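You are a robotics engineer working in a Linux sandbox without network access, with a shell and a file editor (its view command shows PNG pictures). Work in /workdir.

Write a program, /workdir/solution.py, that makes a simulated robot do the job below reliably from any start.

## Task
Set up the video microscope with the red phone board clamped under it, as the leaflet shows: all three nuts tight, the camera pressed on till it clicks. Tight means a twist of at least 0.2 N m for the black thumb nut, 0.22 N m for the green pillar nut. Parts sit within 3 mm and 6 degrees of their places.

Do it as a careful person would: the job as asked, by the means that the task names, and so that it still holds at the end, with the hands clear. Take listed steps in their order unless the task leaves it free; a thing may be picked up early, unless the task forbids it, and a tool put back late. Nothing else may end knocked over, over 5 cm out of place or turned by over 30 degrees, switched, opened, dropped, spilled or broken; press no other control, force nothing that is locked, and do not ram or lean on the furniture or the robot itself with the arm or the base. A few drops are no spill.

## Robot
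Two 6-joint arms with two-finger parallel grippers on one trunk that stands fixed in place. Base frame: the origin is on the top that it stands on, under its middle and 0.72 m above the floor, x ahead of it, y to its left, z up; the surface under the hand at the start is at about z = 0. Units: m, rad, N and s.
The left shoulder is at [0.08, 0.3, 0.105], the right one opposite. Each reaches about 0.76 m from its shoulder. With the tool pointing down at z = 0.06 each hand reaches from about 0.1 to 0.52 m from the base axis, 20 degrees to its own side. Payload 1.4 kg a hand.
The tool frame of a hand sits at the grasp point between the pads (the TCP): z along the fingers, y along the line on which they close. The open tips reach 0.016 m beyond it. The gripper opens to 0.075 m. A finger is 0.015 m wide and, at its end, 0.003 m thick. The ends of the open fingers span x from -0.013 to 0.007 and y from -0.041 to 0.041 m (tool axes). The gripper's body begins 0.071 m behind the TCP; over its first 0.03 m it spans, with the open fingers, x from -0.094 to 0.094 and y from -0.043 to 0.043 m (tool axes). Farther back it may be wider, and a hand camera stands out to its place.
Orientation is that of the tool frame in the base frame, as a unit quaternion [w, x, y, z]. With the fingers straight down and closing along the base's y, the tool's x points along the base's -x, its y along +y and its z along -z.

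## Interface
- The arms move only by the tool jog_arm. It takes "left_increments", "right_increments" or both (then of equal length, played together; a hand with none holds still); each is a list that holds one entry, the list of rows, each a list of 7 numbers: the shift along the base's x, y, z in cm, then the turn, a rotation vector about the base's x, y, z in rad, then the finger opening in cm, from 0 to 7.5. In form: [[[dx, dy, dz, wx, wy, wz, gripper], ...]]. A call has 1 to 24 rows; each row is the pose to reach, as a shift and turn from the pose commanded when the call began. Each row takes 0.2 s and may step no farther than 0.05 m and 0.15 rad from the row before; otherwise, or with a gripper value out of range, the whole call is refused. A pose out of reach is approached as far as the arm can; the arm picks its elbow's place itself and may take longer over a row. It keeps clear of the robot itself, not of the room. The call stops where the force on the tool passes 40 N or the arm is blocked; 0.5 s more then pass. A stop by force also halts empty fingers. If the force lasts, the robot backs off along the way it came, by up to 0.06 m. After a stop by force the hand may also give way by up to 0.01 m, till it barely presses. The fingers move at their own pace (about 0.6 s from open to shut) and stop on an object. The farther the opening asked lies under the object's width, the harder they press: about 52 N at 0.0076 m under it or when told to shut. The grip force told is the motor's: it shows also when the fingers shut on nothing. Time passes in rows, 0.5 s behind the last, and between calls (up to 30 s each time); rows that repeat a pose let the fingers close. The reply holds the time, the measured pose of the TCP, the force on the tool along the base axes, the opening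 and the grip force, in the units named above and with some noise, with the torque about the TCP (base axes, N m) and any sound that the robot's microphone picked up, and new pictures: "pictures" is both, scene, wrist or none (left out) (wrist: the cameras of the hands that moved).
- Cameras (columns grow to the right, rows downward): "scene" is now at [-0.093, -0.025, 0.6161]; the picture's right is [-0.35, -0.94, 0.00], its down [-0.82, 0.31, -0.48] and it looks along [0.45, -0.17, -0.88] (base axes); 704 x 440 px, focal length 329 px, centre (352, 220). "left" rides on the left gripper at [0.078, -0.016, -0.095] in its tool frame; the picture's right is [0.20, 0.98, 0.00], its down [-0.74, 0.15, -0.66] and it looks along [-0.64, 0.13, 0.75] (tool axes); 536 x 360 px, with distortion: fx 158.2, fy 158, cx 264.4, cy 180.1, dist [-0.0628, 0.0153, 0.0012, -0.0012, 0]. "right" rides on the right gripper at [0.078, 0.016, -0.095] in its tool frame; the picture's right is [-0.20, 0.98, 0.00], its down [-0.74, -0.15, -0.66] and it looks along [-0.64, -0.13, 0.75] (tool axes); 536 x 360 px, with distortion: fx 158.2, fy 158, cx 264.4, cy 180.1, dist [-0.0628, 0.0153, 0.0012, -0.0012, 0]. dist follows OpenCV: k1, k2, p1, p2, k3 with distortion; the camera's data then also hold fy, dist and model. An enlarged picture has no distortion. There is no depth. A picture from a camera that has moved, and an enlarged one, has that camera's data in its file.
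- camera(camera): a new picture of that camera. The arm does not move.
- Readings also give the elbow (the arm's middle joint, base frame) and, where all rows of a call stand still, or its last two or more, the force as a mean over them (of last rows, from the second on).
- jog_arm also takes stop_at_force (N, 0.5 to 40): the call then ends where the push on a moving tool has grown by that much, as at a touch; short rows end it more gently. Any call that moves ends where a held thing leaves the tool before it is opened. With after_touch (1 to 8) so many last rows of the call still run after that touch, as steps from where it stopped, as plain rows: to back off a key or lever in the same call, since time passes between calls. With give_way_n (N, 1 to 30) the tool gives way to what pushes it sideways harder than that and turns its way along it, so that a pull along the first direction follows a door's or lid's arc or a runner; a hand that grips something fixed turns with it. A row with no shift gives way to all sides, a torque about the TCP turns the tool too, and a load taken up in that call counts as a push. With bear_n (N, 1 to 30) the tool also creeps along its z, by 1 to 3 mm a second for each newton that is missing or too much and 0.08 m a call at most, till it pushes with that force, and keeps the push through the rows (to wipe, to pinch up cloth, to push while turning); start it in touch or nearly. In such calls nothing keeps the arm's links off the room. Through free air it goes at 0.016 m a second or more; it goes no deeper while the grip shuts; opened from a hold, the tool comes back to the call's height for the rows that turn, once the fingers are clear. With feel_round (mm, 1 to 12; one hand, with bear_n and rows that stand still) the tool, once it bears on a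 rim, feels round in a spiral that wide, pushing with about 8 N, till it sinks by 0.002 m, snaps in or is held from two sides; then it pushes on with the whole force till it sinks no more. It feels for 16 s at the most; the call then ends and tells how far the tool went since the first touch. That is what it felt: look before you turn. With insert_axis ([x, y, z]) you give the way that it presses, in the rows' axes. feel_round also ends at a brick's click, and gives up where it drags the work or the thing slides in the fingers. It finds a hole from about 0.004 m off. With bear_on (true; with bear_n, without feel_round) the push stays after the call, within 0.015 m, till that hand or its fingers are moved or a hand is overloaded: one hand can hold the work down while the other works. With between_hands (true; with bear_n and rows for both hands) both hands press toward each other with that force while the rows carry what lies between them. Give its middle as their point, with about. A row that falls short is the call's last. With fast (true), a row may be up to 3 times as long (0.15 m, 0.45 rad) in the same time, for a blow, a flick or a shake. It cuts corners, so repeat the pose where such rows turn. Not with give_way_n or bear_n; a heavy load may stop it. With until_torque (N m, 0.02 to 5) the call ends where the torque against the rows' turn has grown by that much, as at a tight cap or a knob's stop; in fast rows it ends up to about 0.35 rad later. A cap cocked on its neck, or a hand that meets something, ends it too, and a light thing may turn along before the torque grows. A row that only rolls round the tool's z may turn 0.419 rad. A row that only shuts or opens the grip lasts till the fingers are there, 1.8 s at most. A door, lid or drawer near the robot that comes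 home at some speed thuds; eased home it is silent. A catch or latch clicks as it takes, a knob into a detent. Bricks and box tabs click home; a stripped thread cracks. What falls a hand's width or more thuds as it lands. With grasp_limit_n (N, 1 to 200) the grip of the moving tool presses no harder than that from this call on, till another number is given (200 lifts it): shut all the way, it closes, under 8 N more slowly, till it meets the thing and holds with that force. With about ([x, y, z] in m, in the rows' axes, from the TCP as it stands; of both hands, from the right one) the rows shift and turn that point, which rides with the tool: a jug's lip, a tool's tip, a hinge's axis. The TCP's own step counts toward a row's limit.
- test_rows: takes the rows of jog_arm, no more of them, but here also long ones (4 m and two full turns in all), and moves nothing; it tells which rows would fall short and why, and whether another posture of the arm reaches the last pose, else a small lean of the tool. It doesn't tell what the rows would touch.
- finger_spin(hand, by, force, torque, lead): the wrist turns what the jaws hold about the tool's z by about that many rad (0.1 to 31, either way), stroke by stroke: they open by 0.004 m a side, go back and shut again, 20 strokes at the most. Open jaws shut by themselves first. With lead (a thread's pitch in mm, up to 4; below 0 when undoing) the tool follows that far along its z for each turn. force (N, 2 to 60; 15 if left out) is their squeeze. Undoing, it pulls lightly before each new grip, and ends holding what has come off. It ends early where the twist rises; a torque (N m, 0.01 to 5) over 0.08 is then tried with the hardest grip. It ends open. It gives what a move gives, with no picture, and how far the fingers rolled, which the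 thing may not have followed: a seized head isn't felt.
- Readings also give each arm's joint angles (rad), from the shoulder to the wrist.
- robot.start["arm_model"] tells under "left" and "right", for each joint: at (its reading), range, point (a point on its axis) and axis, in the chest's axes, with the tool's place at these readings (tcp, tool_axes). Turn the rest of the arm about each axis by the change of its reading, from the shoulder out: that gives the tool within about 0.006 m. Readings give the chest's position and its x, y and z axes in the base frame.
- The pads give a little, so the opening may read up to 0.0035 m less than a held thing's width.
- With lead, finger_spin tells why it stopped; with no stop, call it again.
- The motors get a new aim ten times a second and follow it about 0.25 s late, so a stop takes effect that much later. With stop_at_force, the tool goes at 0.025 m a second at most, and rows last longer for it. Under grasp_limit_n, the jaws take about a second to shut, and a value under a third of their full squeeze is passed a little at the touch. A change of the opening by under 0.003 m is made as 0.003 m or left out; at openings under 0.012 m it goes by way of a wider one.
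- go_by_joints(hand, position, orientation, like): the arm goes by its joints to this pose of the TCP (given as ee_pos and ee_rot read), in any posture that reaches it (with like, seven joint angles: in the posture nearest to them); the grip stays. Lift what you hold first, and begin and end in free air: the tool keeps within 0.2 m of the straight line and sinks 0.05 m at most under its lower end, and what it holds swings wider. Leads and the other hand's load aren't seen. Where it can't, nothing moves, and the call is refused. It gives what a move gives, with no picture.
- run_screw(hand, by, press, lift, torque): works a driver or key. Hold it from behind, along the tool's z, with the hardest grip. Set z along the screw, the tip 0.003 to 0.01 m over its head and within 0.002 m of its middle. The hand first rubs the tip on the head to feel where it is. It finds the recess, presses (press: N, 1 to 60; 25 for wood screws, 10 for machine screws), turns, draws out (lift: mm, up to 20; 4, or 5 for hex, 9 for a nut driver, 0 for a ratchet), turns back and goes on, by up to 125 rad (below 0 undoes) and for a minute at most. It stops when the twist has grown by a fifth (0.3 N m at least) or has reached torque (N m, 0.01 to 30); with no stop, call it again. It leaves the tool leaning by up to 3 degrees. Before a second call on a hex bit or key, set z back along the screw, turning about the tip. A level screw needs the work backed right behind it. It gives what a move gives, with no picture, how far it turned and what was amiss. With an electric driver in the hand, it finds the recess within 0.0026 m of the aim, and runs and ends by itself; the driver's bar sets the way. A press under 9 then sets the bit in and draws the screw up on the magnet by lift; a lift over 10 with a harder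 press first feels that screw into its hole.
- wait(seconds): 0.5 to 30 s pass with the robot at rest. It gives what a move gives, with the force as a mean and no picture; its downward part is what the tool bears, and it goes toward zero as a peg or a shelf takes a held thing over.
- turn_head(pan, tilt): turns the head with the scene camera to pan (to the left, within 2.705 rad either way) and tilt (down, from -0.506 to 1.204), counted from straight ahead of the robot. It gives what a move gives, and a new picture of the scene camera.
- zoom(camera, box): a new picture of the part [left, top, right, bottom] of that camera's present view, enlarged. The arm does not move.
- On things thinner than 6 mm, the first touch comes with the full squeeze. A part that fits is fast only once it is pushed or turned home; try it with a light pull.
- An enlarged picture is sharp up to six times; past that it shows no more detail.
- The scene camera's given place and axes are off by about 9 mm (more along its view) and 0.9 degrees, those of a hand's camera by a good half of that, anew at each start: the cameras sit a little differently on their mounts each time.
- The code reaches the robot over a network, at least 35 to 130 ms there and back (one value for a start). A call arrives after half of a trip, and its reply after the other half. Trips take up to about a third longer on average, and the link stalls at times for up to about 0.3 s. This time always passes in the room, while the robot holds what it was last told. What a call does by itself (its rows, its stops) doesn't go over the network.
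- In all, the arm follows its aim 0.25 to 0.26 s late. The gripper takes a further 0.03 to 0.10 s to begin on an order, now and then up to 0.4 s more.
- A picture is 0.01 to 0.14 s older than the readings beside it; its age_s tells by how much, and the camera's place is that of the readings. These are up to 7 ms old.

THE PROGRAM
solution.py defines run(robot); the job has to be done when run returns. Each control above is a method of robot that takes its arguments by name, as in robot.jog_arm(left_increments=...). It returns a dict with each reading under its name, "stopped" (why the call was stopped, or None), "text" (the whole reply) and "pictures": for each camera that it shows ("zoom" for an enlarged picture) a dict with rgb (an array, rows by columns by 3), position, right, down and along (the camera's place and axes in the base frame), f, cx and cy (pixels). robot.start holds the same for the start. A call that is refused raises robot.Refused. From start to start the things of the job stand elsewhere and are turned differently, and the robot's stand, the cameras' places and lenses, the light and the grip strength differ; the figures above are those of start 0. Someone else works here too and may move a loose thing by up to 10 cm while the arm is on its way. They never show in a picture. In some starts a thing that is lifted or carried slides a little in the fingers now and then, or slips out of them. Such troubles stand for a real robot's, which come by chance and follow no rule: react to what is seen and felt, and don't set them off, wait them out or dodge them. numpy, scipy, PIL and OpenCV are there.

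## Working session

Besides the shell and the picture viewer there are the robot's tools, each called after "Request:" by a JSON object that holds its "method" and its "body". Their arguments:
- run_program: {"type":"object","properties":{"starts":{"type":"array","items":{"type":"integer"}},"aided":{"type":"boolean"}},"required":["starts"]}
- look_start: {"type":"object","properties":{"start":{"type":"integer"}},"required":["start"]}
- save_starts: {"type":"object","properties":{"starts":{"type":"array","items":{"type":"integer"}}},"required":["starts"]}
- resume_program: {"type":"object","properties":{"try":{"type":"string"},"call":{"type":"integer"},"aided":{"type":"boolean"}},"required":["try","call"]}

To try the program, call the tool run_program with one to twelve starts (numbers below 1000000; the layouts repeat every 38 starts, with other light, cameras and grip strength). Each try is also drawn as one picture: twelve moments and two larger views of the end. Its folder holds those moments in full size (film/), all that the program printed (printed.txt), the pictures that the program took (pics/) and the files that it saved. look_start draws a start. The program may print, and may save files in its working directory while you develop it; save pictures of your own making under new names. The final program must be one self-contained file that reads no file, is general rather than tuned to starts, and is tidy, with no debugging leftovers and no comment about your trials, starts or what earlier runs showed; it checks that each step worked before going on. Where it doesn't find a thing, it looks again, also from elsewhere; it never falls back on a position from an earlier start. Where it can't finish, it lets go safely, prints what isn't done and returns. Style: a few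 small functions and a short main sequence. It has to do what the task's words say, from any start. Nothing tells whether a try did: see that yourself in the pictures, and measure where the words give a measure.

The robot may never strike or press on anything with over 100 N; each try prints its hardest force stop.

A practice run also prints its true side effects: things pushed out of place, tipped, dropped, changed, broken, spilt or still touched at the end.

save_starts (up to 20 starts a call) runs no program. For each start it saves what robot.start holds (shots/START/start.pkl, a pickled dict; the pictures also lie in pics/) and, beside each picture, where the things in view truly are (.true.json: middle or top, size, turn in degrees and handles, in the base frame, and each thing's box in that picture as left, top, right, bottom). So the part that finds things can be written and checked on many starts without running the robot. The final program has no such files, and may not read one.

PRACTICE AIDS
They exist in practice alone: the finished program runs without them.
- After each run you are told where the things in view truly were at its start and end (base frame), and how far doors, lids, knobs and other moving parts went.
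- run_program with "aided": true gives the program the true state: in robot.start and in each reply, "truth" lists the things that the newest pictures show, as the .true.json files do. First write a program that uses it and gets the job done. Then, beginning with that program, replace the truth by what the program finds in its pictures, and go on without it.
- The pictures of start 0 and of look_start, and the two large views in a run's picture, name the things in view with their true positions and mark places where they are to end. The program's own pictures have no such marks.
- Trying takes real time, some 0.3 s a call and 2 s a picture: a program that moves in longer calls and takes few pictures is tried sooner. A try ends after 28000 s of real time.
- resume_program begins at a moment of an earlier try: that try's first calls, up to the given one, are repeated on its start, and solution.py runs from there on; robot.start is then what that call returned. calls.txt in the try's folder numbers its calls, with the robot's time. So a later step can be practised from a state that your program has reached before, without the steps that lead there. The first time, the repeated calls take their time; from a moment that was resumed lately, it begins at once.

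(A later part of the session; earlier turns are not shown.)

```bash
cd /workdir; cat dev/src/00_base.py dev/src/50_arm.py
```

```text
"""Sets up the video microscope as its leaflet shows.

Every part has a small solid model. Its place is found by fitting that model's edges to enlarged pictures, both
where it lies and in the fingers, and it is then steered onto its seat relative to the stand seen in the same view.
Lengths are in mm, angles in rad; poses are 4 x 4 matrices in the base frame.
"""
import math
from contextlib import contextmanager, suppress
from dataclasses import dataclass, replace
from functools import lru_cache
from itertools import islice, product

import cv2
import numpy as np
from scipy import ndimage
from scipy.sparse.csgraph import dijkstra
from scipy.spatial.distance import cdist
from scipy.spatial.transform import Rotation

PI = math.pi
UP = np.array([0.0, 0.0, 1.0])


class Trouble(Exception):
    """A step did not work out."""


class Hopeless(Exception):
    """The job cannot go on."""


# ---------------------------------------------------------------- poses

def rx(a):
    c, s = math.cos(a), math.sin(a)
    return np.array([[1, 0, 0], [0, c, -s], [0, s, c]])


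def ry(a):
    c, s = math.cos(a), math.sin(a)
    return np.array([[c, 0, s], [0, 1, 0], [-s, 0, c]])


def rz(a):
    c, s = math.cos(a), math.sin(a)
    return np.array([[c, -s, 0], [s, c, 0], [0, 0, 1]])


def rot(vector):
    return cv2.Rodrigues(np.array(vector, float))[0]


def rotvec(R):
    return Rotation.from_matrix(R).as_rotvec()


def pose(p=(0, 0, 0), R=None):
    T = np.eye(4)
    T[:3, 3] = p
    if R is not None:
        T[:3, :3] = R
    return T


def inv(T):
    return pose(-T[:3, :3].T @ T[:3, 3], T[:3, :3].T)


def apply(T, points):
    return np.asarray(points) @ T[:3, :3].T + T[:3, 3]


def moved(T, d):
    """T shifted by d[:3] and turned about its own origin by d[3:], both in the axes that T is given in."""
    return pose(T[:3, 3] + d[:3], rot(d[3:]) @ T[:3, :3])


def gap(A, B):
    """The move that takes A to B."""
    return np.r_[B[:3, 3] - A[:3, 3], rotvec(B[:3, :3] @ A[:3, :3].T)]


def lifted(T, height):
    return pose(T[:3, 3] + UP * height, T[:3, :3])


def backed(T, distance):
    return T @ pose((0, 0, -distance))


def yaw_of(T):
    return math.atan2(T[1, 0] - T[0, 1], T[0, 0] + T[1, 1])


def levelled(T, like):
    """The pose like, shifted and turned on the level to where T is."""
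    return pose((*T[:2, 3], like[2, 3]), rz(yaw_of(T @ inv(like))) @ like[:3, :3])


def norm(v):
    return float(np.linalg.norm(v))


def unit(v):
    return v / np.maximum(np.linalg.norm(v, axis=-1, keepdims=True), 1e-9)


def dots(a, b):
    return np.einsum('...i,...i->...', a, b)


# ---------------------------------------------------------------- arms and cameras

# How far the joints may be from their readings: for good, in one posture, and after one move.
JOINT_ERROR = np.array([[15, 15, 18, 35, 35, 50], [4, 4, 5, 7, 7, 7], [1.8, 0.6, 0.6, 1, 1.5, 2]]) / 1000
SWAY = np.diag((3 * JOINT_ERROR[1]) ** 2)                              # and now and then, as after a touch
PARKED = np.array([0.0, -0.7, 1.55, 0.6, 0.0, 0.0])
STIFFNESS = np.array([80, 80, 80, 10, 10, 10]) * 1000.0                # of the joints, in N mm per rad
SHAKE = 0.011, -0.009, 0.007, -0.005, 0.0035, -0.002, 0, 0
MOST_SAG, WIDE_OPEN, FULL_SQUEEZE = 12.0, 75.0, 200


class Stopped(Trouble):
    """A move ended before its last row."""


class Arm:
    """One arm. Its poses and joint angles are true ones, as far as they are known, not those that it reads."""

    def __init__(self, robot, belief, hand):
        self.robot, self.belief, self.hand = robot, belief, hand
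        self.errors, self.slot = np.zeros(18), belief.claim(self, np.diag(JOINT_ERROR.ravel() ** 2))
        self.foot = pose((60, 300 * SIDE[hand], 0))
        self.mount = Frame(belief, None, self.foot, spread(3.5, (0.012, 0.012, 0)))
        self.other, self.held, self.held_width, self.clicked, self.adrift = None, None, 0.0, False, False
        self.read(robot.start)
        self.aim, self.sag, self.opening = self.reading, np.zeros(6), WIDE_OPEN
        self.camera = Camera(robot, belief, hand, self, spread(4.5, 0.006))

    def read(self, reply):
        self.posture = j = reply[self.hand + '_joint angles']
        mirror = -SIDE[self.hand]
        q = np.array([mirror * j[0], j[1], j[3], j[4], mirror * (j[5] - PI / 2), mirror * j[6]])
        J, miss = jacobian(q)[:3], 1000 * np.array(reply[self.hand + '_ee_pos']) - (self.foot @ fk(q))[:3, 3]
        self.reading = q + J.T @ np.linalg.solve(J @ J.T + np.eye(3) * 200 ** 2, miss)
        self.width = 1000 * reply[self.hand + '_width']
        self.clicked |= any(line.startswith('heard') and ('snap' in line or 'click' in line) for line in reply.get('text', '').split('\n'))

    def tool(self, q):
        return self.mount.T @ fk(q)

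    def joints(self, T):
        return ik(inv(self.mount.T) @ T)

    @property
    def offset(self):
        return self.errors.reshape(3, 6).sum(0)

    @property
    def q(self):
        return self.reading + self.offset

    @property
    def T(self):
        return self.tool(self.q)

    @property
    def target(self):
        """Where the joints would come to rest if nothing held them back."""
        return self.aim + self.offset - self.sag

    @property
    def aimed(self):
        return self.tool(self.target)

    def nudge(self, change):
        self.errors = self.errors + change

    def slope(self):
        H = lever(self.T[:3, 3] - self.mount.T[:3, 3]) @ self.mount.slope()
        H[:, self.slot] = np.tile(jacobian(self.q), 3)
        return H

    def loosen(self, cov):
        self.belief.fade(slice(self.slot.start + 6, self.slot.start + 12), 1.0, cov)

    @property
    def limits(self):
        """The ends of the joints, or of their readings where those come first."""
        return Q_LOW + np.maximum(self.offset, 0), Q_HIGH + np.minimum(self.offset, 0)

    def leeway(self, q):
        low, high = self.limits
        return min((q - low).min(), (high - q).min())

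    def nimble(self, q):
        """Whether the arm is well away from its ends, from full stretch, and from having its hand over its own foot."""
        return self.leeway(q) > 0.015 and q[2] > 0.44 and links(q)[3] @ rz(q[0])[:, 0] > 45

    def solve(self, T, margin=0.02):
        q = self.joints(T)
        return q if q is not None and self.leeway(q) > margin and q[2] > 0.45 else None

    def eased(self, T, point):
        """The pose T, leant outward a little about that point if it is too high or too far for the arm."""
        axis = unit(np.cross(UP, apply(T, -HAND) - self.foot[:3, 3]))
        for lean in np.arange(0, 0.17, 0.02):
            leant = pose(point, rot(-lean * axis)) @ pose(-point) @ T
            if (q := self.solve(leant, 0.03)) is not None and q[2] > 0.6:
                return leant
        return T

    def raised(self, T, height):
        return self.eased(lifted(T, height), T[:3, 3] + UP * height)

    def scope(self, T, distance):
        """How much of that distance the joints let the tool draw back from T."""
        while distance > 0 and self.solve(backed(T, distance)) is None:
            distance -= 4
        return max(distance, 0)

    def take(self, reply):
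        """Takes in the readings after a move; the arm that holds still creeps, too."""
        for arm in (self, self.other):
            before = arm.reading
            arm.read(reply)
            move = gap(fk(before), fk(arm.reading))
            kept = np.repeat([1, math.exp(-(norm(move[:3]) / 250) ** 2 - (norm(move[3:]) / 0.7) ** 2), 0], 6)
            arm.errors *= kept
            arm.belief.fade(arm.slot, kept, np.diag(JOINT_ERROR.ravel() ** 2 * (1 - kept ** 2)))

    def send(self, path, **options):
        """Runs through these joint angles, one row each."""
        while path:
            aims, begin = [q - self.offset + self.sag for q in path[:24]], fk(self.aim)
            lead = joint_steps(self.aim, aims[0], 46.0, 0.142)[1:-1]
            aims, path = (lead + aims)[:24], path[24 - len(lead):]
            rows = [[*map(float, gap(begin, fk(q)) * (0.1, 0.1, 0.1, 1, 1, 1)), self.opening / 10] for q in aims]
            try:
                reply = self.robot.jog_arm(**{self.hand + '_increments': [rows]}, **options)
            except self.robot.Refused as refusal:
                raise Trouble(f'a move was refused: {refusal}') from refusal
            self.take(reply)
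            self.aim = aims[-1]
            stop = reply['stopped'] or 'out of reach' in reply['text'] and 'a pose was out of reach'
            if stop:
                self.aim, self.adrift = self.reading, self.adrift or 'torque' not in stop
                self.take(self.robot.wait(seconds=1.0))
            if self.held and not self.opening and self.width < self.held_width - 5:
                lost, self.held = self.held, None
                lost.lose()
                raise Trouble(f'the {lost.name} slipped out of the fingers')
            if stop or 'leant on' in reply['text']:
                raise Stopped(stop or 'the arm touched something')

    def anchor(self):
        """Commands its present aim outright, in free air; after a stop the commanded pose is only roughly known."""
        T, self.adrift = self.foot @ fk(self.aim), False
        position, orientation = T[:3, 3] / 1000, np.roll(Rotation.from_matrix(T[:3, :3]).as_quat(), 1)
        with suppress(self.robot.Refused):
            self.take(self.robot.go_by_joints(hand=self.hand, position=position.tolist(), orientation=orientation.tolist(), like=list(self.posture)))

    def along(self, T, step=25.0, turn=0.1, start=None):
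        """Joint angles on the straight line to T."""
        start = self.aimed if start is None else start
        way = gap(start, T)
        count = int(max(norm(way[:3]) / step, norm(way[3:]) / turn)) + 1
        path = [self.solve(moved(start, way * (k + 1) / count), -0.04) for k in range(count)]
        if any(q is None for q in path):
            raise Trouble('a pose is out of reach')
        return list(np.clip(path, *self.limits))

    def line(self, T, step=25.0, **options):
        self.send(self.along(T, step), **options)

    def swing(self, *stops):
        """Goes straight in joint angles from each stop to the next, slowing down at each."""
        self.sag = np.zeros(6)
        path = [self.target]
        for stop in stops:
            steps = joint_steps(path[-1], stop, 32.0, 0.13)
            path += [(3 * steps[0] + steps[1]) / 4, *steps[1:-1], (steps[-2] + 3 * stop) / 4, stop]
        self.send(path[1:])

    def glide(self, T):
        """Goes to T and ends with a dying shake, which keeps friction from leaving an error and moves the tool as little as can be."""
        path = self.along(T, 12.0)
        J = jacobian(path[-1])[:3] * np.array([[1], [1], [2]])
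        signs = min(product((1, -1), (1.3,), (1.3, -1.3), *[(1, -1)] * 3), key=lambda s: norm(J @ s))
        self.send(path + [path[-1] + size * np.array(signs) for size in SHAKE])

    def settle(self, T, within):
        """Goes to T through free air, and allows from then on for the sag that shows there. Gives how far off it ends."""
        for _ in range(3):
            self.glide(T)
            miss = gap(self.T, T)
            if max(norm(miss[:3] / within), norm(miss[3:]) / (0.01 * np.max(within))) < 1:
                break
            self.sag = self.sag + 0.85 * joint_moves(self.q, miss, 35.0)
            shift = jacobian(self.q) @ self.sag * LEVERAGE
            self.sag /= max(norm(shift) / (MOST_SAG + 0.6 * max(shift[2], 0)), 1)
        return norm(miss[:3])

    def pushing(self, T, point, force):
        """The joint angles to aim at, for the tool to stand at T and push that point straight down with that force."""
        q = self.along(T, start=T)[0]
        return q - force * (lever(point - T[:3, 3]) @ jacobian(q))[2] / STIFFNESS

    def relax(self):
        """Stops pushing."""
        self.line(self.T, 6.0)

    def grip(self, opening, squeeze=FULL_SQUEEZE):
        self.opening, self.sag = opening, np.zeros(6)
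        with suppress(Stopped):
            self.send([self.target] * (3 if squeeze == FULL_SQUEEZE else 8), grasp_limit_n=squeeze)

    def bodies(self, q):
        """The arm at those joint angles, as shapes with their poses; the fingers come first, the foot last."""
        shoulder, elbow, _, root, T = links(q)
        frames = [T, T] + [pose(point, rz(q[0]) @ ry(q[1:k].sum())) for point, k in ((root, 4), (elbow, 3), (shoulder, 2))]
        shapes = fingers(round(self.width), 1.5), PALM, WRIST_MOTOR, FORE_LINK, UPPER_LINK
        return [*zip(shapes, self.mount.T @ frames), (FOOT, self.foot)]

    def spine(self, q):
        """Points along the upper arm, the forearm and the hand at those joint angles."""
        shoulder, elbow, wrist, root, T = links(q)
        return apply(self.foot, np.r_[np.linspace(shoulder, elbow, 5)[:-1], np.linspace(elbow, wrist, 4), np.linspace(root, T[:3, 3], 4)])

    def balls(self, q, opening):
        """Balls that fill the arm at those joint angles, eight for its forearm and wrist first."""
        _, elbow, wrist, root, T = links(q)
        hand, motor = hand_balls(round(opening), -16 * SIDE[self.hand]), pose(root, rz(q[0]) @ ry(q[1:4].sum()))
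        centres = np.r_[np.linspace(elbow, wrist, 6), apply(motor, [(-69, 0, -2), (-64, 0, -20)]), apply(T, hand[:, :3])]
        return np.c_[apply(self.mount.T, centres), np.r_[np.linspace(55, 42, 6), 34, 34, hand[:, 3]]]


class Camera(Frame):
    def __init__(self, robot, belief, name, parent, cov):
        self.robot, self.name, self.lens = robot, name, robot.start['pictures'][name]
        super().__init__(belief, parent, inv(parent.T) @ told_pose(self.lens), cov)
        self.size = np.array(self.lens['rgb'].shape[1::-1])

    def pixels(self, points):
        """Where the points lie in its whole picture."""
        v = apply(inv(self.T), points)
        v = np.clip(v[:, :2] / np.maximum(v[:, 2:], 1.0), -2, 2)
        k1, k2 = self.lens['dist'][:2] if 'dist' in self.lens else (0, 0)
        r2 = dots(v, v)[:, None]
        return v * (1 + k1 * r2 + k2 * r2 ** 2) * self.lens['f'] + (self.lens['cx'], self.lens['cy'])

    def recall(self, view):
        view.T = self.T

    def face(self, points):
        """Whether any of the points lie in its picture."""
        return (np.abs(self.pixels(points) / self.size - 0.5) < 0.47).all(1).any()

    def enlarge(self, corner, size):
        box = [int(round(v)) for v in (*corner, *(corner + size))]
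        return self.robot.zoom(camera=self.name, box=box)['pictures']['zoom']

    def zoom(self, points, margin=8.0):
        """An enlarged picture of the points."""
        pixels = np.clip(self.pixels(points), 0, self.size)
        lo, hi = pixels.min(0), pixels.max(0)
        margin *= self.lens['f'] / norm(np.mean(points, 0) - self.T[:3, 3])
        size = self.size * np.clip(((hi - lo + 2 * margin) / self.size).max(), 1 / 6, 0.8)
        return View(self.enlarge(np.clip((lo + hi - size) / 2, 0, self.size - size), size), self.T)


class Head(Camera):
    """The scene camera; it rides on the pose that the robot tells for it."""

    def __init__(self, robot, belief):
        self.told = told_pose(robot.start['pictures']['scene'])
        super().__init__(robot, belief, 'scene', Frame(belief, None, self.told, spread(0, 0)), spread(8.0, 0.012))

    def turn(self, pan, tilt=1.0):
        picture = self.robot.turn_head(pan=pan, tilt=tilt)['pictures']['scene']
        self.parent.local = self.told = told_pose(picture)
        self.loosen(spread(0.2, 0.0005))
        return picture

    def mosaic(self, pan, points, times=3):
        """The whole view at that pan, pieced together from enlarged pictures where the points lie."""
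        whole = self.turn(pan)
        rgb = cv2.resize(np.ascontiguousarray(whole['rgb']), None, fx=times, fy=times)
        whole = dict(whole, rgb=rgb, **{key: whole[key] * times for key in ('f', 'cx', 'cy')})
        pixels, tile = self.pixels(points), self.size / times
        for cell in np.unique(pixels[((pixels > 0) & (pixels < self.size)).all(1)] // tile, axis=0):
            part = self.enlarge(np.clip(cell * tile - 2, 0, self.size - tile - 4), tile + 4)
            k, (x, y), (width, height) = whole['f'] / part['f'], (cell * self.size).astype(int), self.size
            M = np.c_[np.eye(2) * k, [whole[c] - 0.5 - k * (part[c] - 0.5) - at for c, at in (('cx', x), ('cy', y))]]
            piece, plain = cv2.warpAffine(part['rgb'], M, (width, height), borderMode=cv2.BORDER_REPLICATE), rgb[y:y + height, x:x + width]
            plain[:] = np.minimum(piece * (plain.mean((0, 1)) / piece.mean((0, 1))), 255)
        return View(whole, self.T)

    def recall(self, view):
        """Takes the head to stand as it did for that view."""
        self.parent.local = view.told
        view.T = self.T

    def face(self, points):
        """Turns to the points, unless they are well in view."""
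        self.parent.local, point = self.told, points.mean(0)
        if np.abs(self.pixels(point[None])[0] / self.size - 0.5).max() > 0.33:
            way = point - self.T[:3, 3]
            self.turn(math.atan2(way[1], way[0]), float(np.clip(math.atan2(-way[2], norm(way[:2])), 0.6, 1.15)))
        return True
```

```bash
cd /workdir; cat dev/src/60_bench.py dev/src/90_main.py
```

```text
# ---------------------------------------------------------------- the bench: things, looking and finding a way

ROUND = 24                                        # the symmetry given to round things
ON_TABLE = spread((25, 25, 0.1), (0.001, 0.001, 0.2))
MODEL_ERROR = spread(0.12, 0.003)
LEAST_ROOMS = 0.5, -1.5, -3.5                     # round the hand at a grasp, which is reckoned with some mm to spare
GIRTH = np.repeat([74.0, 97.5], [8, 4])           # the robot keeps its arms apart as if their spines were this thick


class Thing(Frame):
    """Something with a shape. It lies at height rest till it is moved, and looks the same after each 1/symmetry turn."""

    def __init__(self, belief, name, shape, symmetry=1, rest=0.0):
        super().__init__(belief, None, pose(), spread(0, 0))
        self.name, self.shape, self.symmetry, self.rest = name, shape, symmetry, rest
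        self.found = self.mapped = self.dropped = self.seated = False

    @property
    def middle(self):
        return apply(self.T, self.shape.middle)

    @property
    def corners(self):
        return apply(self.T, self.shape.corners)

    @property
    def upright(self):
        return self.T[2, 2] > 0.7

    def lose(self):
        self.attach(None)
        self.found, self.dropped, self.rest = False, True, 0.0

    def turns(self):
        return [pose(R=rz(2 * PI * k / self.symmetry)) for k in range(self.symmetry)]

    @property
    def reversible(self):
        """Whether it is the same either way up."""
        return len(self.shape.solids) == 1

    def lies(self, rolls=(1, 2, 3)):
        """The ways in which it may lie on the table: upright or, once it has fallen, rolled over about its length."""
        size, lies = self.shape.hi - self.shape.lo, [pose((0, 0, self.rest))]
        for quarters in rolls[:self.dropped * (1 if self.reversible else 3)]:
            R = (ry if size[1] > size[0] + 1 else rx)(quarters * PI / 2)
            *base, height = np.abs(R) @ size
            if min(base) > 0.37 * height:
                lies.append(pose((0, 0, -(self.shape.corners @ R[2]).min()), R))
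        return lies

    def lie(self, T):
        """The way in which it lies at that pose."""
        return max(self.lies(), key=lambda lie: max(lie[2, :3] @ (T @ turn)[2, :3] for turn in self.turns()))


class Clutter:
    """How far points are from whatever else stands about: all that could lie behind pixels which don't show bare mat."""
    CELL, CORNER, COUNT = 10.0, np.array([-400.0, -1100.0, 0.0]), (140, 220, 72)

    def __init__(self, surveys):
        floor = np.stack(np.meshgrid(*map(np.arange, self.COUNT[:2]), 0, indexing='ij'), -1)[:, :, 0] * self.CELL + self.CORNER
        free, mat = np.zeros((*floor.shape[:2], 30), bool), np.zeros(floor.shape[:2], bool)
        for survey in surveys:
            survey.camera.recall(survey.view)
            bare = cv2.morphologyEx(survey.mat.astype(np.uint8), cv2.MORPH_OPEN, np.ones((7, 7))) > 0
            clear = cv2.morphologyEx((bare | survey.covered).astype(np.uint8), cv2.MORPH_CLOSE, np.ones((5, 5))) > 0
            for level in reversed(range(free.shape[2])):
                pixels = survey.view.project(floor + UP * level * self.CELL)
                inside = survey.view.inside(pixels)
                free[..., level] |= inside & (survey.lookup(clear, pixels) | survey.lookup(survey.robot, pixels) & (floor[..., 0] < 150))
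            mat |= inside & survey.lookup(bare, pixels)
        labels, _ = ndimage.label(ndimage.binary_opening(mat))
        rows = np.argwhere(labels == np.bincount(labels[labels > 0]).argmax())
        table = cv2.fillConvexPoly(np.zeros(mat.shape, np.uint8), cv2.convexHull(np.r_[rows, rows * (0, 1)][:, ::-1].astype(np.int32)), 1)
        height = np.where(free.any(2), np.minimum((free.argmax(2) + 1) // 2, 8), self.COUNT[2])
        height[floor[..., 0] < 20] = 0
        tall, rows = ndimage.median_filter(height, 2) == self.COUNT[2], np.arange(self.COUNT[0])[:, None]
        behind = rows - np.maximum.accumulate(np.where(~tall & (table > 0), rows, -99))
        height = np.where(tall & (behind < 15), 2 * behind + 2, height)                 # the leaflets lean back
        self.set_heights(ndimage.median_filter(np.where(table, height, self.COUNT[2]), 2))

    def set_heights(self, height):
        self.height, self.room = height, np.full(self.COUNT, np.inf, np.float32)
        for level in np.unique(height[height > 0]):
            aside, above = ndimage.distance_transform_edt(height < level), np.maximum(np.arange(self.COUNT[2]) - level + 1, 0)
            self.room = np.minimum(self.room, self.CELL * np.hypot(aside[..., None], above, dtype=np.float32))

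    def distance(self, points):
        return ndimage.map_coordinates(self.room, ((points - self.CORNER) / self.CELL).T, order=1, mode='nearest')


class Bench:
    def __init__(self, robot):
        self.robot, self.belief = robot, Belief()
        self.arms = [Arm(robot, self.belief, hand) for hand in SIDE]
        self.arms[1].other, self.arms[0].other = self.arms
        self.head = Head(robot, self.belief)
        self.plan, self.least_room = None, LEAST_ROOMS[0]
        self.things, self.surveys, self.clutter, self.chance = [], [], None, np.random.default_rng(0)
        self.jaws, self.stand = Thing(self.belief, 'fingers', None), self.add(Thing(self.belief, 'stand', STAND))

    def add(self, thing):
        self.things.append(thing)
        return thing

    @property
    def parts(self):
        return [thing for thing in self.things if isinstance(thing, Part)]

    def scene(self, *without):
        return [(thing.shape, thing.T) for thing in self.things if thing.found and thing not in without]

    def robot_bodies(self):
        return [body for arm in self.arms for body in arm.bodies(arm.q)] + [MAST]

    def see(self, view, camera, thing, slack=None, least=0.45, others=None):
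        """Fits the thing to the view and learns from that; tells whether it is there.

        slack tells which frames may have slipped, and how far; it is emptied when the view shows that they have.
        """
        view.T = camera.T
        if others is None:
            arm = camera.parent
            others = self.scene(thing) + (self.robot_bodies() if camera is self.head else arm.bodies(arm.q)[:1] + arm.other.bodies(arm.other.q))
        doubt = thing.doubt(camera) + MODEL_ERROR
        fit = locate(view, thing.shape, thing.T, doubt, others)
        if slack:
            known, enough = self.belief.P.copy(), max(0.5 * fit.count, 35 + 0.6 * thing.shape.radius)
            for frame, cov in slack.items():
                frame.loosen(cov)
            wide = thing.doubt(camera) + MODEL_ERROR
            if fit.score < 0.85:
                far = locate(view, thing.shape, thing.T, wide, others)
                fit = far if far.score > max(fit.score + 0.15, 0.6) and far.count > enough else fit
            surprise = gap(thing.T, fit.T)
            if fit.score < 0.6 or fit.count <= enough or surprise @ (np.linalg.inv(doubt) - np.linalg.inv(wide)) @ surprise < 14:
                self.belief.P = known
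            else:
                slack.clear()
        return fit.count >= 12 and fit.score >= least and self.learn(camera, thing, fit)

    def learn(self, camera, thing, fit):
        """Takes in a fit, allowing for a model that is a little off, most of all in the distance that its size tells."""
        carry, sight = lever(fit.T[:3, 3] - fit.middle), np.r_[fit.middle - camera.T[:3, 3], 0, 0, 0] * 0.2 / thing.shape.radius
        soften = np.linalg.inv(np.eye(6) + fit.info @ (carry @ MODEL_ERROR @ carry.T + np.outer(sight, sight)))
        self.belief.observe(thing.slope(camera), soften @ fit.info, soften @ (fit.pull + fit.info @ gap(thing.T, fit.T)))
        return True

    def look(self, camera, things, slack=None, points=None):
        """Takes one picture of the things and gives those that it shows. The slack goes for the first and the last."""
        points = np.concatenate([thing.corners for thing in things]) if points is None else points
        if not camera.face(points):
            return []
        view = camera.zoom(points, 16.0 if slack else 8.0)
        return [thing for thing in things if self.see(view, camera, thing, slack if thing in (things[0], things[-1]) else None)]

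    def look_round(self, arm, things, slack, points=None):
        """Looks from both hands and from the head. If one of them finds a slip, those before it look again."""
        cameras, shown = [arm.camera, arm.other.camera, self.head], []
        for k, camera in enumerate(cameras):
            unused = bool(slack)
            shown += self.look(camera, things, slack, points)
            if unused and not slack:
                cameras += cameras[:k]
        return shown

    def clearance(self, arm, path, opening, load=None, without=(), beside=(PARKED,)):
        """The least room round the arm, and round a load (points in the tool frame), at each of these joint angles.

        beside lists the joint angles that the other arm takes meanwhile.
        """
        balls = np.array([arm.balls(q, opening) for q in path])
        if load is not None:
            balls = np.concatenate([balls, [np.c_[apply(arm.tool(q), load), np.zeros(len(load))] for q in path]], 1)
        radius = padded(balls[..., 3])
        room = np.minimum(balls[..., 2] + 6, self.clutter.distance(balls[..., :3].reshape(-1, 3)).reshape(radius.shape) + 6) - radius
        own = [(FOOT_ZONE, arm.foot), (FOOT, arm.foot), MAST]
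        others = [(FOOT_ZONE, arm.other.foot), (COLUMN_ZONE, arm.other.foot), *(body for q in beside for body in arm.other.bodies(q))]
        for bodies, extra in ((self.scene(*without), 0), (own, 4), (others, 7)):
            for shape, T in bodies:
                local = apply(inv(T), balls[..., :3])
                near = ((local > shape.lo - radius[..., None] - 40) & (local < shape.hi + radius[..., None] + 40)).all(-1)
                room[near] = np.minimum(room[near], shape.distance(local[near]) - radius[near] - extra)
        for k, q in enumerate(path):
            upper = apply(inv(arm.mount.T @ pose(links(q)[0], rz(q[0]) @ ry(q[1]))), balls[k, 8:, :3])
            room[k, 8:] = np.minimum(room[k, 8:], UPPER_LINK.distance(upper) - radius[k, 8:] - 6)
        apart = cdist(np.concatenate([arm.spine(q) for q in path]), np.concatenate([arm.other.spine(q) for q in beside]))
        apart = apart - np.tile(GIRTH, len(path))[:, None] - np.tile(GIRTH, len(beside))
        return np.minimum(room.min(1), 2 * apart.reshape(len(path), -1).min(1)).clip(max=40)

    def travel(self, arm, q, opening=None):
        """Takes the arm to those joint angles, with the other one out of the way. The fingers only move in free air."""
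        self.park(arm.other)
        if arm.adrift and not arm.held:
            self.park(arm)
        if opening not in (None, arm.opening):
            self.swing(arm, Route(self, arm, arm.target).climb(arm.target)[-1])
            arm.grip(opening)
        self.swing(arm, q)

    def visit(self, arm, q, opening=None):
        """Travels there if it can, and tells whether it did."""
        with suppress(Trouble):
            self.travel(arm, q, opening)
            return True
        return False

    def park(self, arm):
        if np.abs(arm.q - PARKED).max() > 0.15:
            self.swing(arm, PARKED)
        if arm.adrift:
            arm.anchor()

    def swing(self, arm, q):
        for _ in range(3):
            try:
                return arm.swing(*Route(self, arm, q).find())
            except Stopped as stop:
                print(f'The {arm.hand} arm was held up: {stop}')
        raise Trouble(f'the {arm.hand} arm does not get through')


class Route:
    """The search for a way along which an arm, with what it holds, can swing to a goal."""

    def __init__(self, bench, arm, goal):
        self.bench, self.arm, self.ends = bench, arm, [arm.target, goal]
        self.load = None if arm.held is None else apply(arm.held.local, arm.held.shape.sketch)
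        self.chance, self.checked, self.ample = bench.chance, {}, 22
        self.tight = self.room(self.ends) - 2

    def room(self, path):
        arm = self.arm
        room = self.bench.clearance(arm, path, arm.width if arm.held else max(arm.width, arm.opening), self.load, [arm.held], [arm.other.q])
        return np.where([arm.nimble(q) for q in path], room, np.minimum(room, 0))

    def tips(self, path):
        return np.array([self.arm.tool(q)[:3, 3] for q in path])

    def free(self, path):
        """Where there is room enough; near its ends the way may be as tight as they are."""
        away = np.linalg.norm(self.tips(path)[:, None] - self.tips(self.ends), axis=2)
        return self.room(path) > np.minimum((self.tight + self.ample / 150 * away).min(1), self.ample)

    def climb(self, q):
        """Short steps from q toward ever more room."""
        steps = []
        for _ in range(10):
            tries = q + joint_moves(q, unit(self.chance.normal(size=(40, 6)) + (0, 0, 1, 0, 0, 0)) * 22 / LEVERAGE, 30.0)
            room = self.room(tries)
            q = tries[room.argmax()]
            steps.append(q)
            if room.max() > 34:
                break
        return steps

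    def level_stops(self):
        """Stops over the straight swing, and nearer to the foot and farther from it, with the tool turned as it is there."""
        stops = [self.arm.solve(self.arm.raised(pose(out * rz(q[0])[:, 0]) @ self.arm.tool(q), rise))
                 for q, rise, out in product(np.linspace(*self.ends, 4), (0, 45, 90, 135), (0, -70, 70)) if rise or out]
        return [q for q in stops if q is not None]

    def shortest(self, nodes):
        """The shortest chain of nodes from the first to the second with all its links free, or None."""
        spots = np.c_[np.array(nodes) * (60, 60, 60, 60, 60, 40), self.tips(nodes)]
        cost = np.linalg.norm(spots[:, None] - spots, axis=2) ** 1.05 + 40
        if self.arm.held:                                 # a load is best kept low
            cost *= 1 + (spots[:, None, 8] + spots[:, 8]) / 250
        while True:
            for (a, b), free in self.checked.items():
                cost[a, b] = cost[b, a] = cost[a, b] if free else np.inf
            before, chain = dijkstra(cost, indices=1, return_predecessors=True)[1], [0]
            if before[0] < 0 or len(self.checked) > 900:
                return None
            while chain[-1] != 1:
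                chain.append(before[chain[-1]])
            for link in zip(chain, chain[1:]):
                if link not in self.checked:
                    self.checked[link] = self.free(joint_steps(nodes[link[0]], nodes[link[1]], 12.0, 0.1)).all()
                if not self.checked[link]:
                    break
            else:
                return [nodes[k] for k in chain[1:]]

    def find(self):
        nodes = list(self.ends)
        for attempt, self.ample in enumerate((22, 22, 22, 15, 15, 10, 10)):
            stops = self.level_stops() if self.arm.held and not attempt else []
            self.checked = {link: free for link, free in self.checked.items() if free or attempt not in (3, 5)}
            for end in self.ends:
                steps = self.climb(end)
                tucked = np.r_[steps[-1][0], -0.45, 1.2, 1.2, 0, steps[-1][5]]
                stops += steps + [steps[-1] + share * (tucked - steps[-1]) - (0, rise, 0, 0, 0, 0) + self.chance.normal(0, 0.1 * attempt, 6)
                                  for share in (0, 0.2, 0.45, 0.9) for rise in (0, 0.15, 0.35) if share or rise]
            nodes += [q for q, free in zip(stops, self.free(stops)) if free]
            way = self.shortest(nodes)
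            if way:
                return way
        raise Trouble('there is no clear way for the arm')


# ---------------------------------------------------------------- the job

def prepare(bench):
    """Finds the stand and the parts, and learns the errors of the arms and cameras."""
    for arm in bench.arms:
        rise(arm)
    survey_table(bench)
    if not bench.stand.found:
        find_again(bench, bench.stand)
    calibrate(bench)
    for part in bench.parts:
        if not part.found:
            search(bench, part)


def deliver(bench, plan):
    """Brings the held part to its seat, fastens it and lets go."""
    part = plan.part
    if not (part.loose and part.engaged):
        lift(bench, plan)
        carry(bench, plan)
        if part.shape is BOARD:
            lay(bench, plan)
        else:
            enter(bench, plan)
            if not part.seat.twist:
                slide(bench, plan)
    if part.seat.twist:
        screw_down(plan)
    if part.seat.click:
        press_on(plan)
    let_go(plan, part.seat.host)
    check(bench, plan)
    if part.shape in (CRADLE, BOARD):
        nudge(bench, plan)
    if not part.seated:
        raise Trouble(f'the {part.name} does not sit right')


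def advance(bench, part):
    """Takes the part to its seat or, if it lies badly for that, it or another to a handier place."""
    for thing in (bench.stand, *bench.parts):
        if not thing.found and (thing.mapped or thing in (bench.stand, part) or part.shape is BRACKET):
            find_again(bench, thing)
            if thing.dropped:
                examine(bench, thing)
    bench.plan = plan = choose(bench, part)
    fetch(bench, plan)
    if plan.stopover is None:
        deliver(bench, plan)
    else:
        lift(bench, plan)
        set_down(bench, plan)


def withdraw(bench, arm):
    """Raises an empty hand over the loose things, as far as there is room."""
    path, room = [], min(bench.clearance(arm, [arm.q], arm.width)[0], 10) - 1
    for rise in np.arange(10, 125 - arm.T[2, 3], 10):
        q = arm.solve(lifted(arm.aimed, rise))
        if q is None or bench.clearance(arm, [q], arm.width)[0] < room:
            break
        path.append(q)
    arm.send(path)


def recover(bench, plan):
    """Frees the hand after something went wrong."""
    part, arm = plan.part, plan.arm
    if arm.held and part.engaged and plan.stopover is None:
        plan.drop = max(part.miss[2], 0)
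        let_go(plan, part.seat.host)
        check(bench, plan)
    elif arm.held:
        lift(bench, plan)
        spots = [part.origin] if part.shape is BOARD else free_spots(bench, part) or [part.origin]
        spots += [] if part.origin[2, 2] > 0.7 else free_spots(bench, part, part.lie(part.origin))
        set_down(bench, min((setting_down(bench, [plan], T) for T in spots), key=lambda way: way.cost))
    else:
        if arm.width < plan.pinch.width + 6:
            arm.grip(plan.opening)
        if part.near_seat and plan.stopover is None:
            check(bench, plan)
        elif not part.found:
            withdraw(bench, arm)


def install(bench, part):
    """Brings one part to its seat, beginning anew whenever something goes wrong."""
    unfinished = None
    for _ in range(14):
        try:
            if unfinished:
                recover(bench, unfinished)
            bench.plan = unfinished = None
            if not part.seated:
                advance(bench, part)
        except Trouble as trouble:
            print(f'{trouble}; trying again')
            unfinished = bench.plan
            if unfinished:
                unfinished.part.failed.append(unfinished)
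        if part.seated and not unfinished:
            return
    raise Hopeless(f'the {part.name} could not be put in its place')


def finish(bench):
    """Lays down what is still held and takes both hands clear."""
    for arm in bench.arms:
        try:
            if arm.held:
                recover(bench, bench.plan)
            bench.park(arm)
        except Trouble as trouble:
            print(f'The {arm.hand} hand is not clear: {trouble}')


def run(robot):
    bench = Bench(robot)
    add_kit(bench)
    try:
        prepare(bench)
        for part in bench.parts:
            install(bench, part)
    except (Trouble, Hopeless) as trouble:
        print(f'Stopped: {trouble}. Not in place:', ', '.join(part.name for part in bench.parts if not part.seated))
    finish(bench)
```

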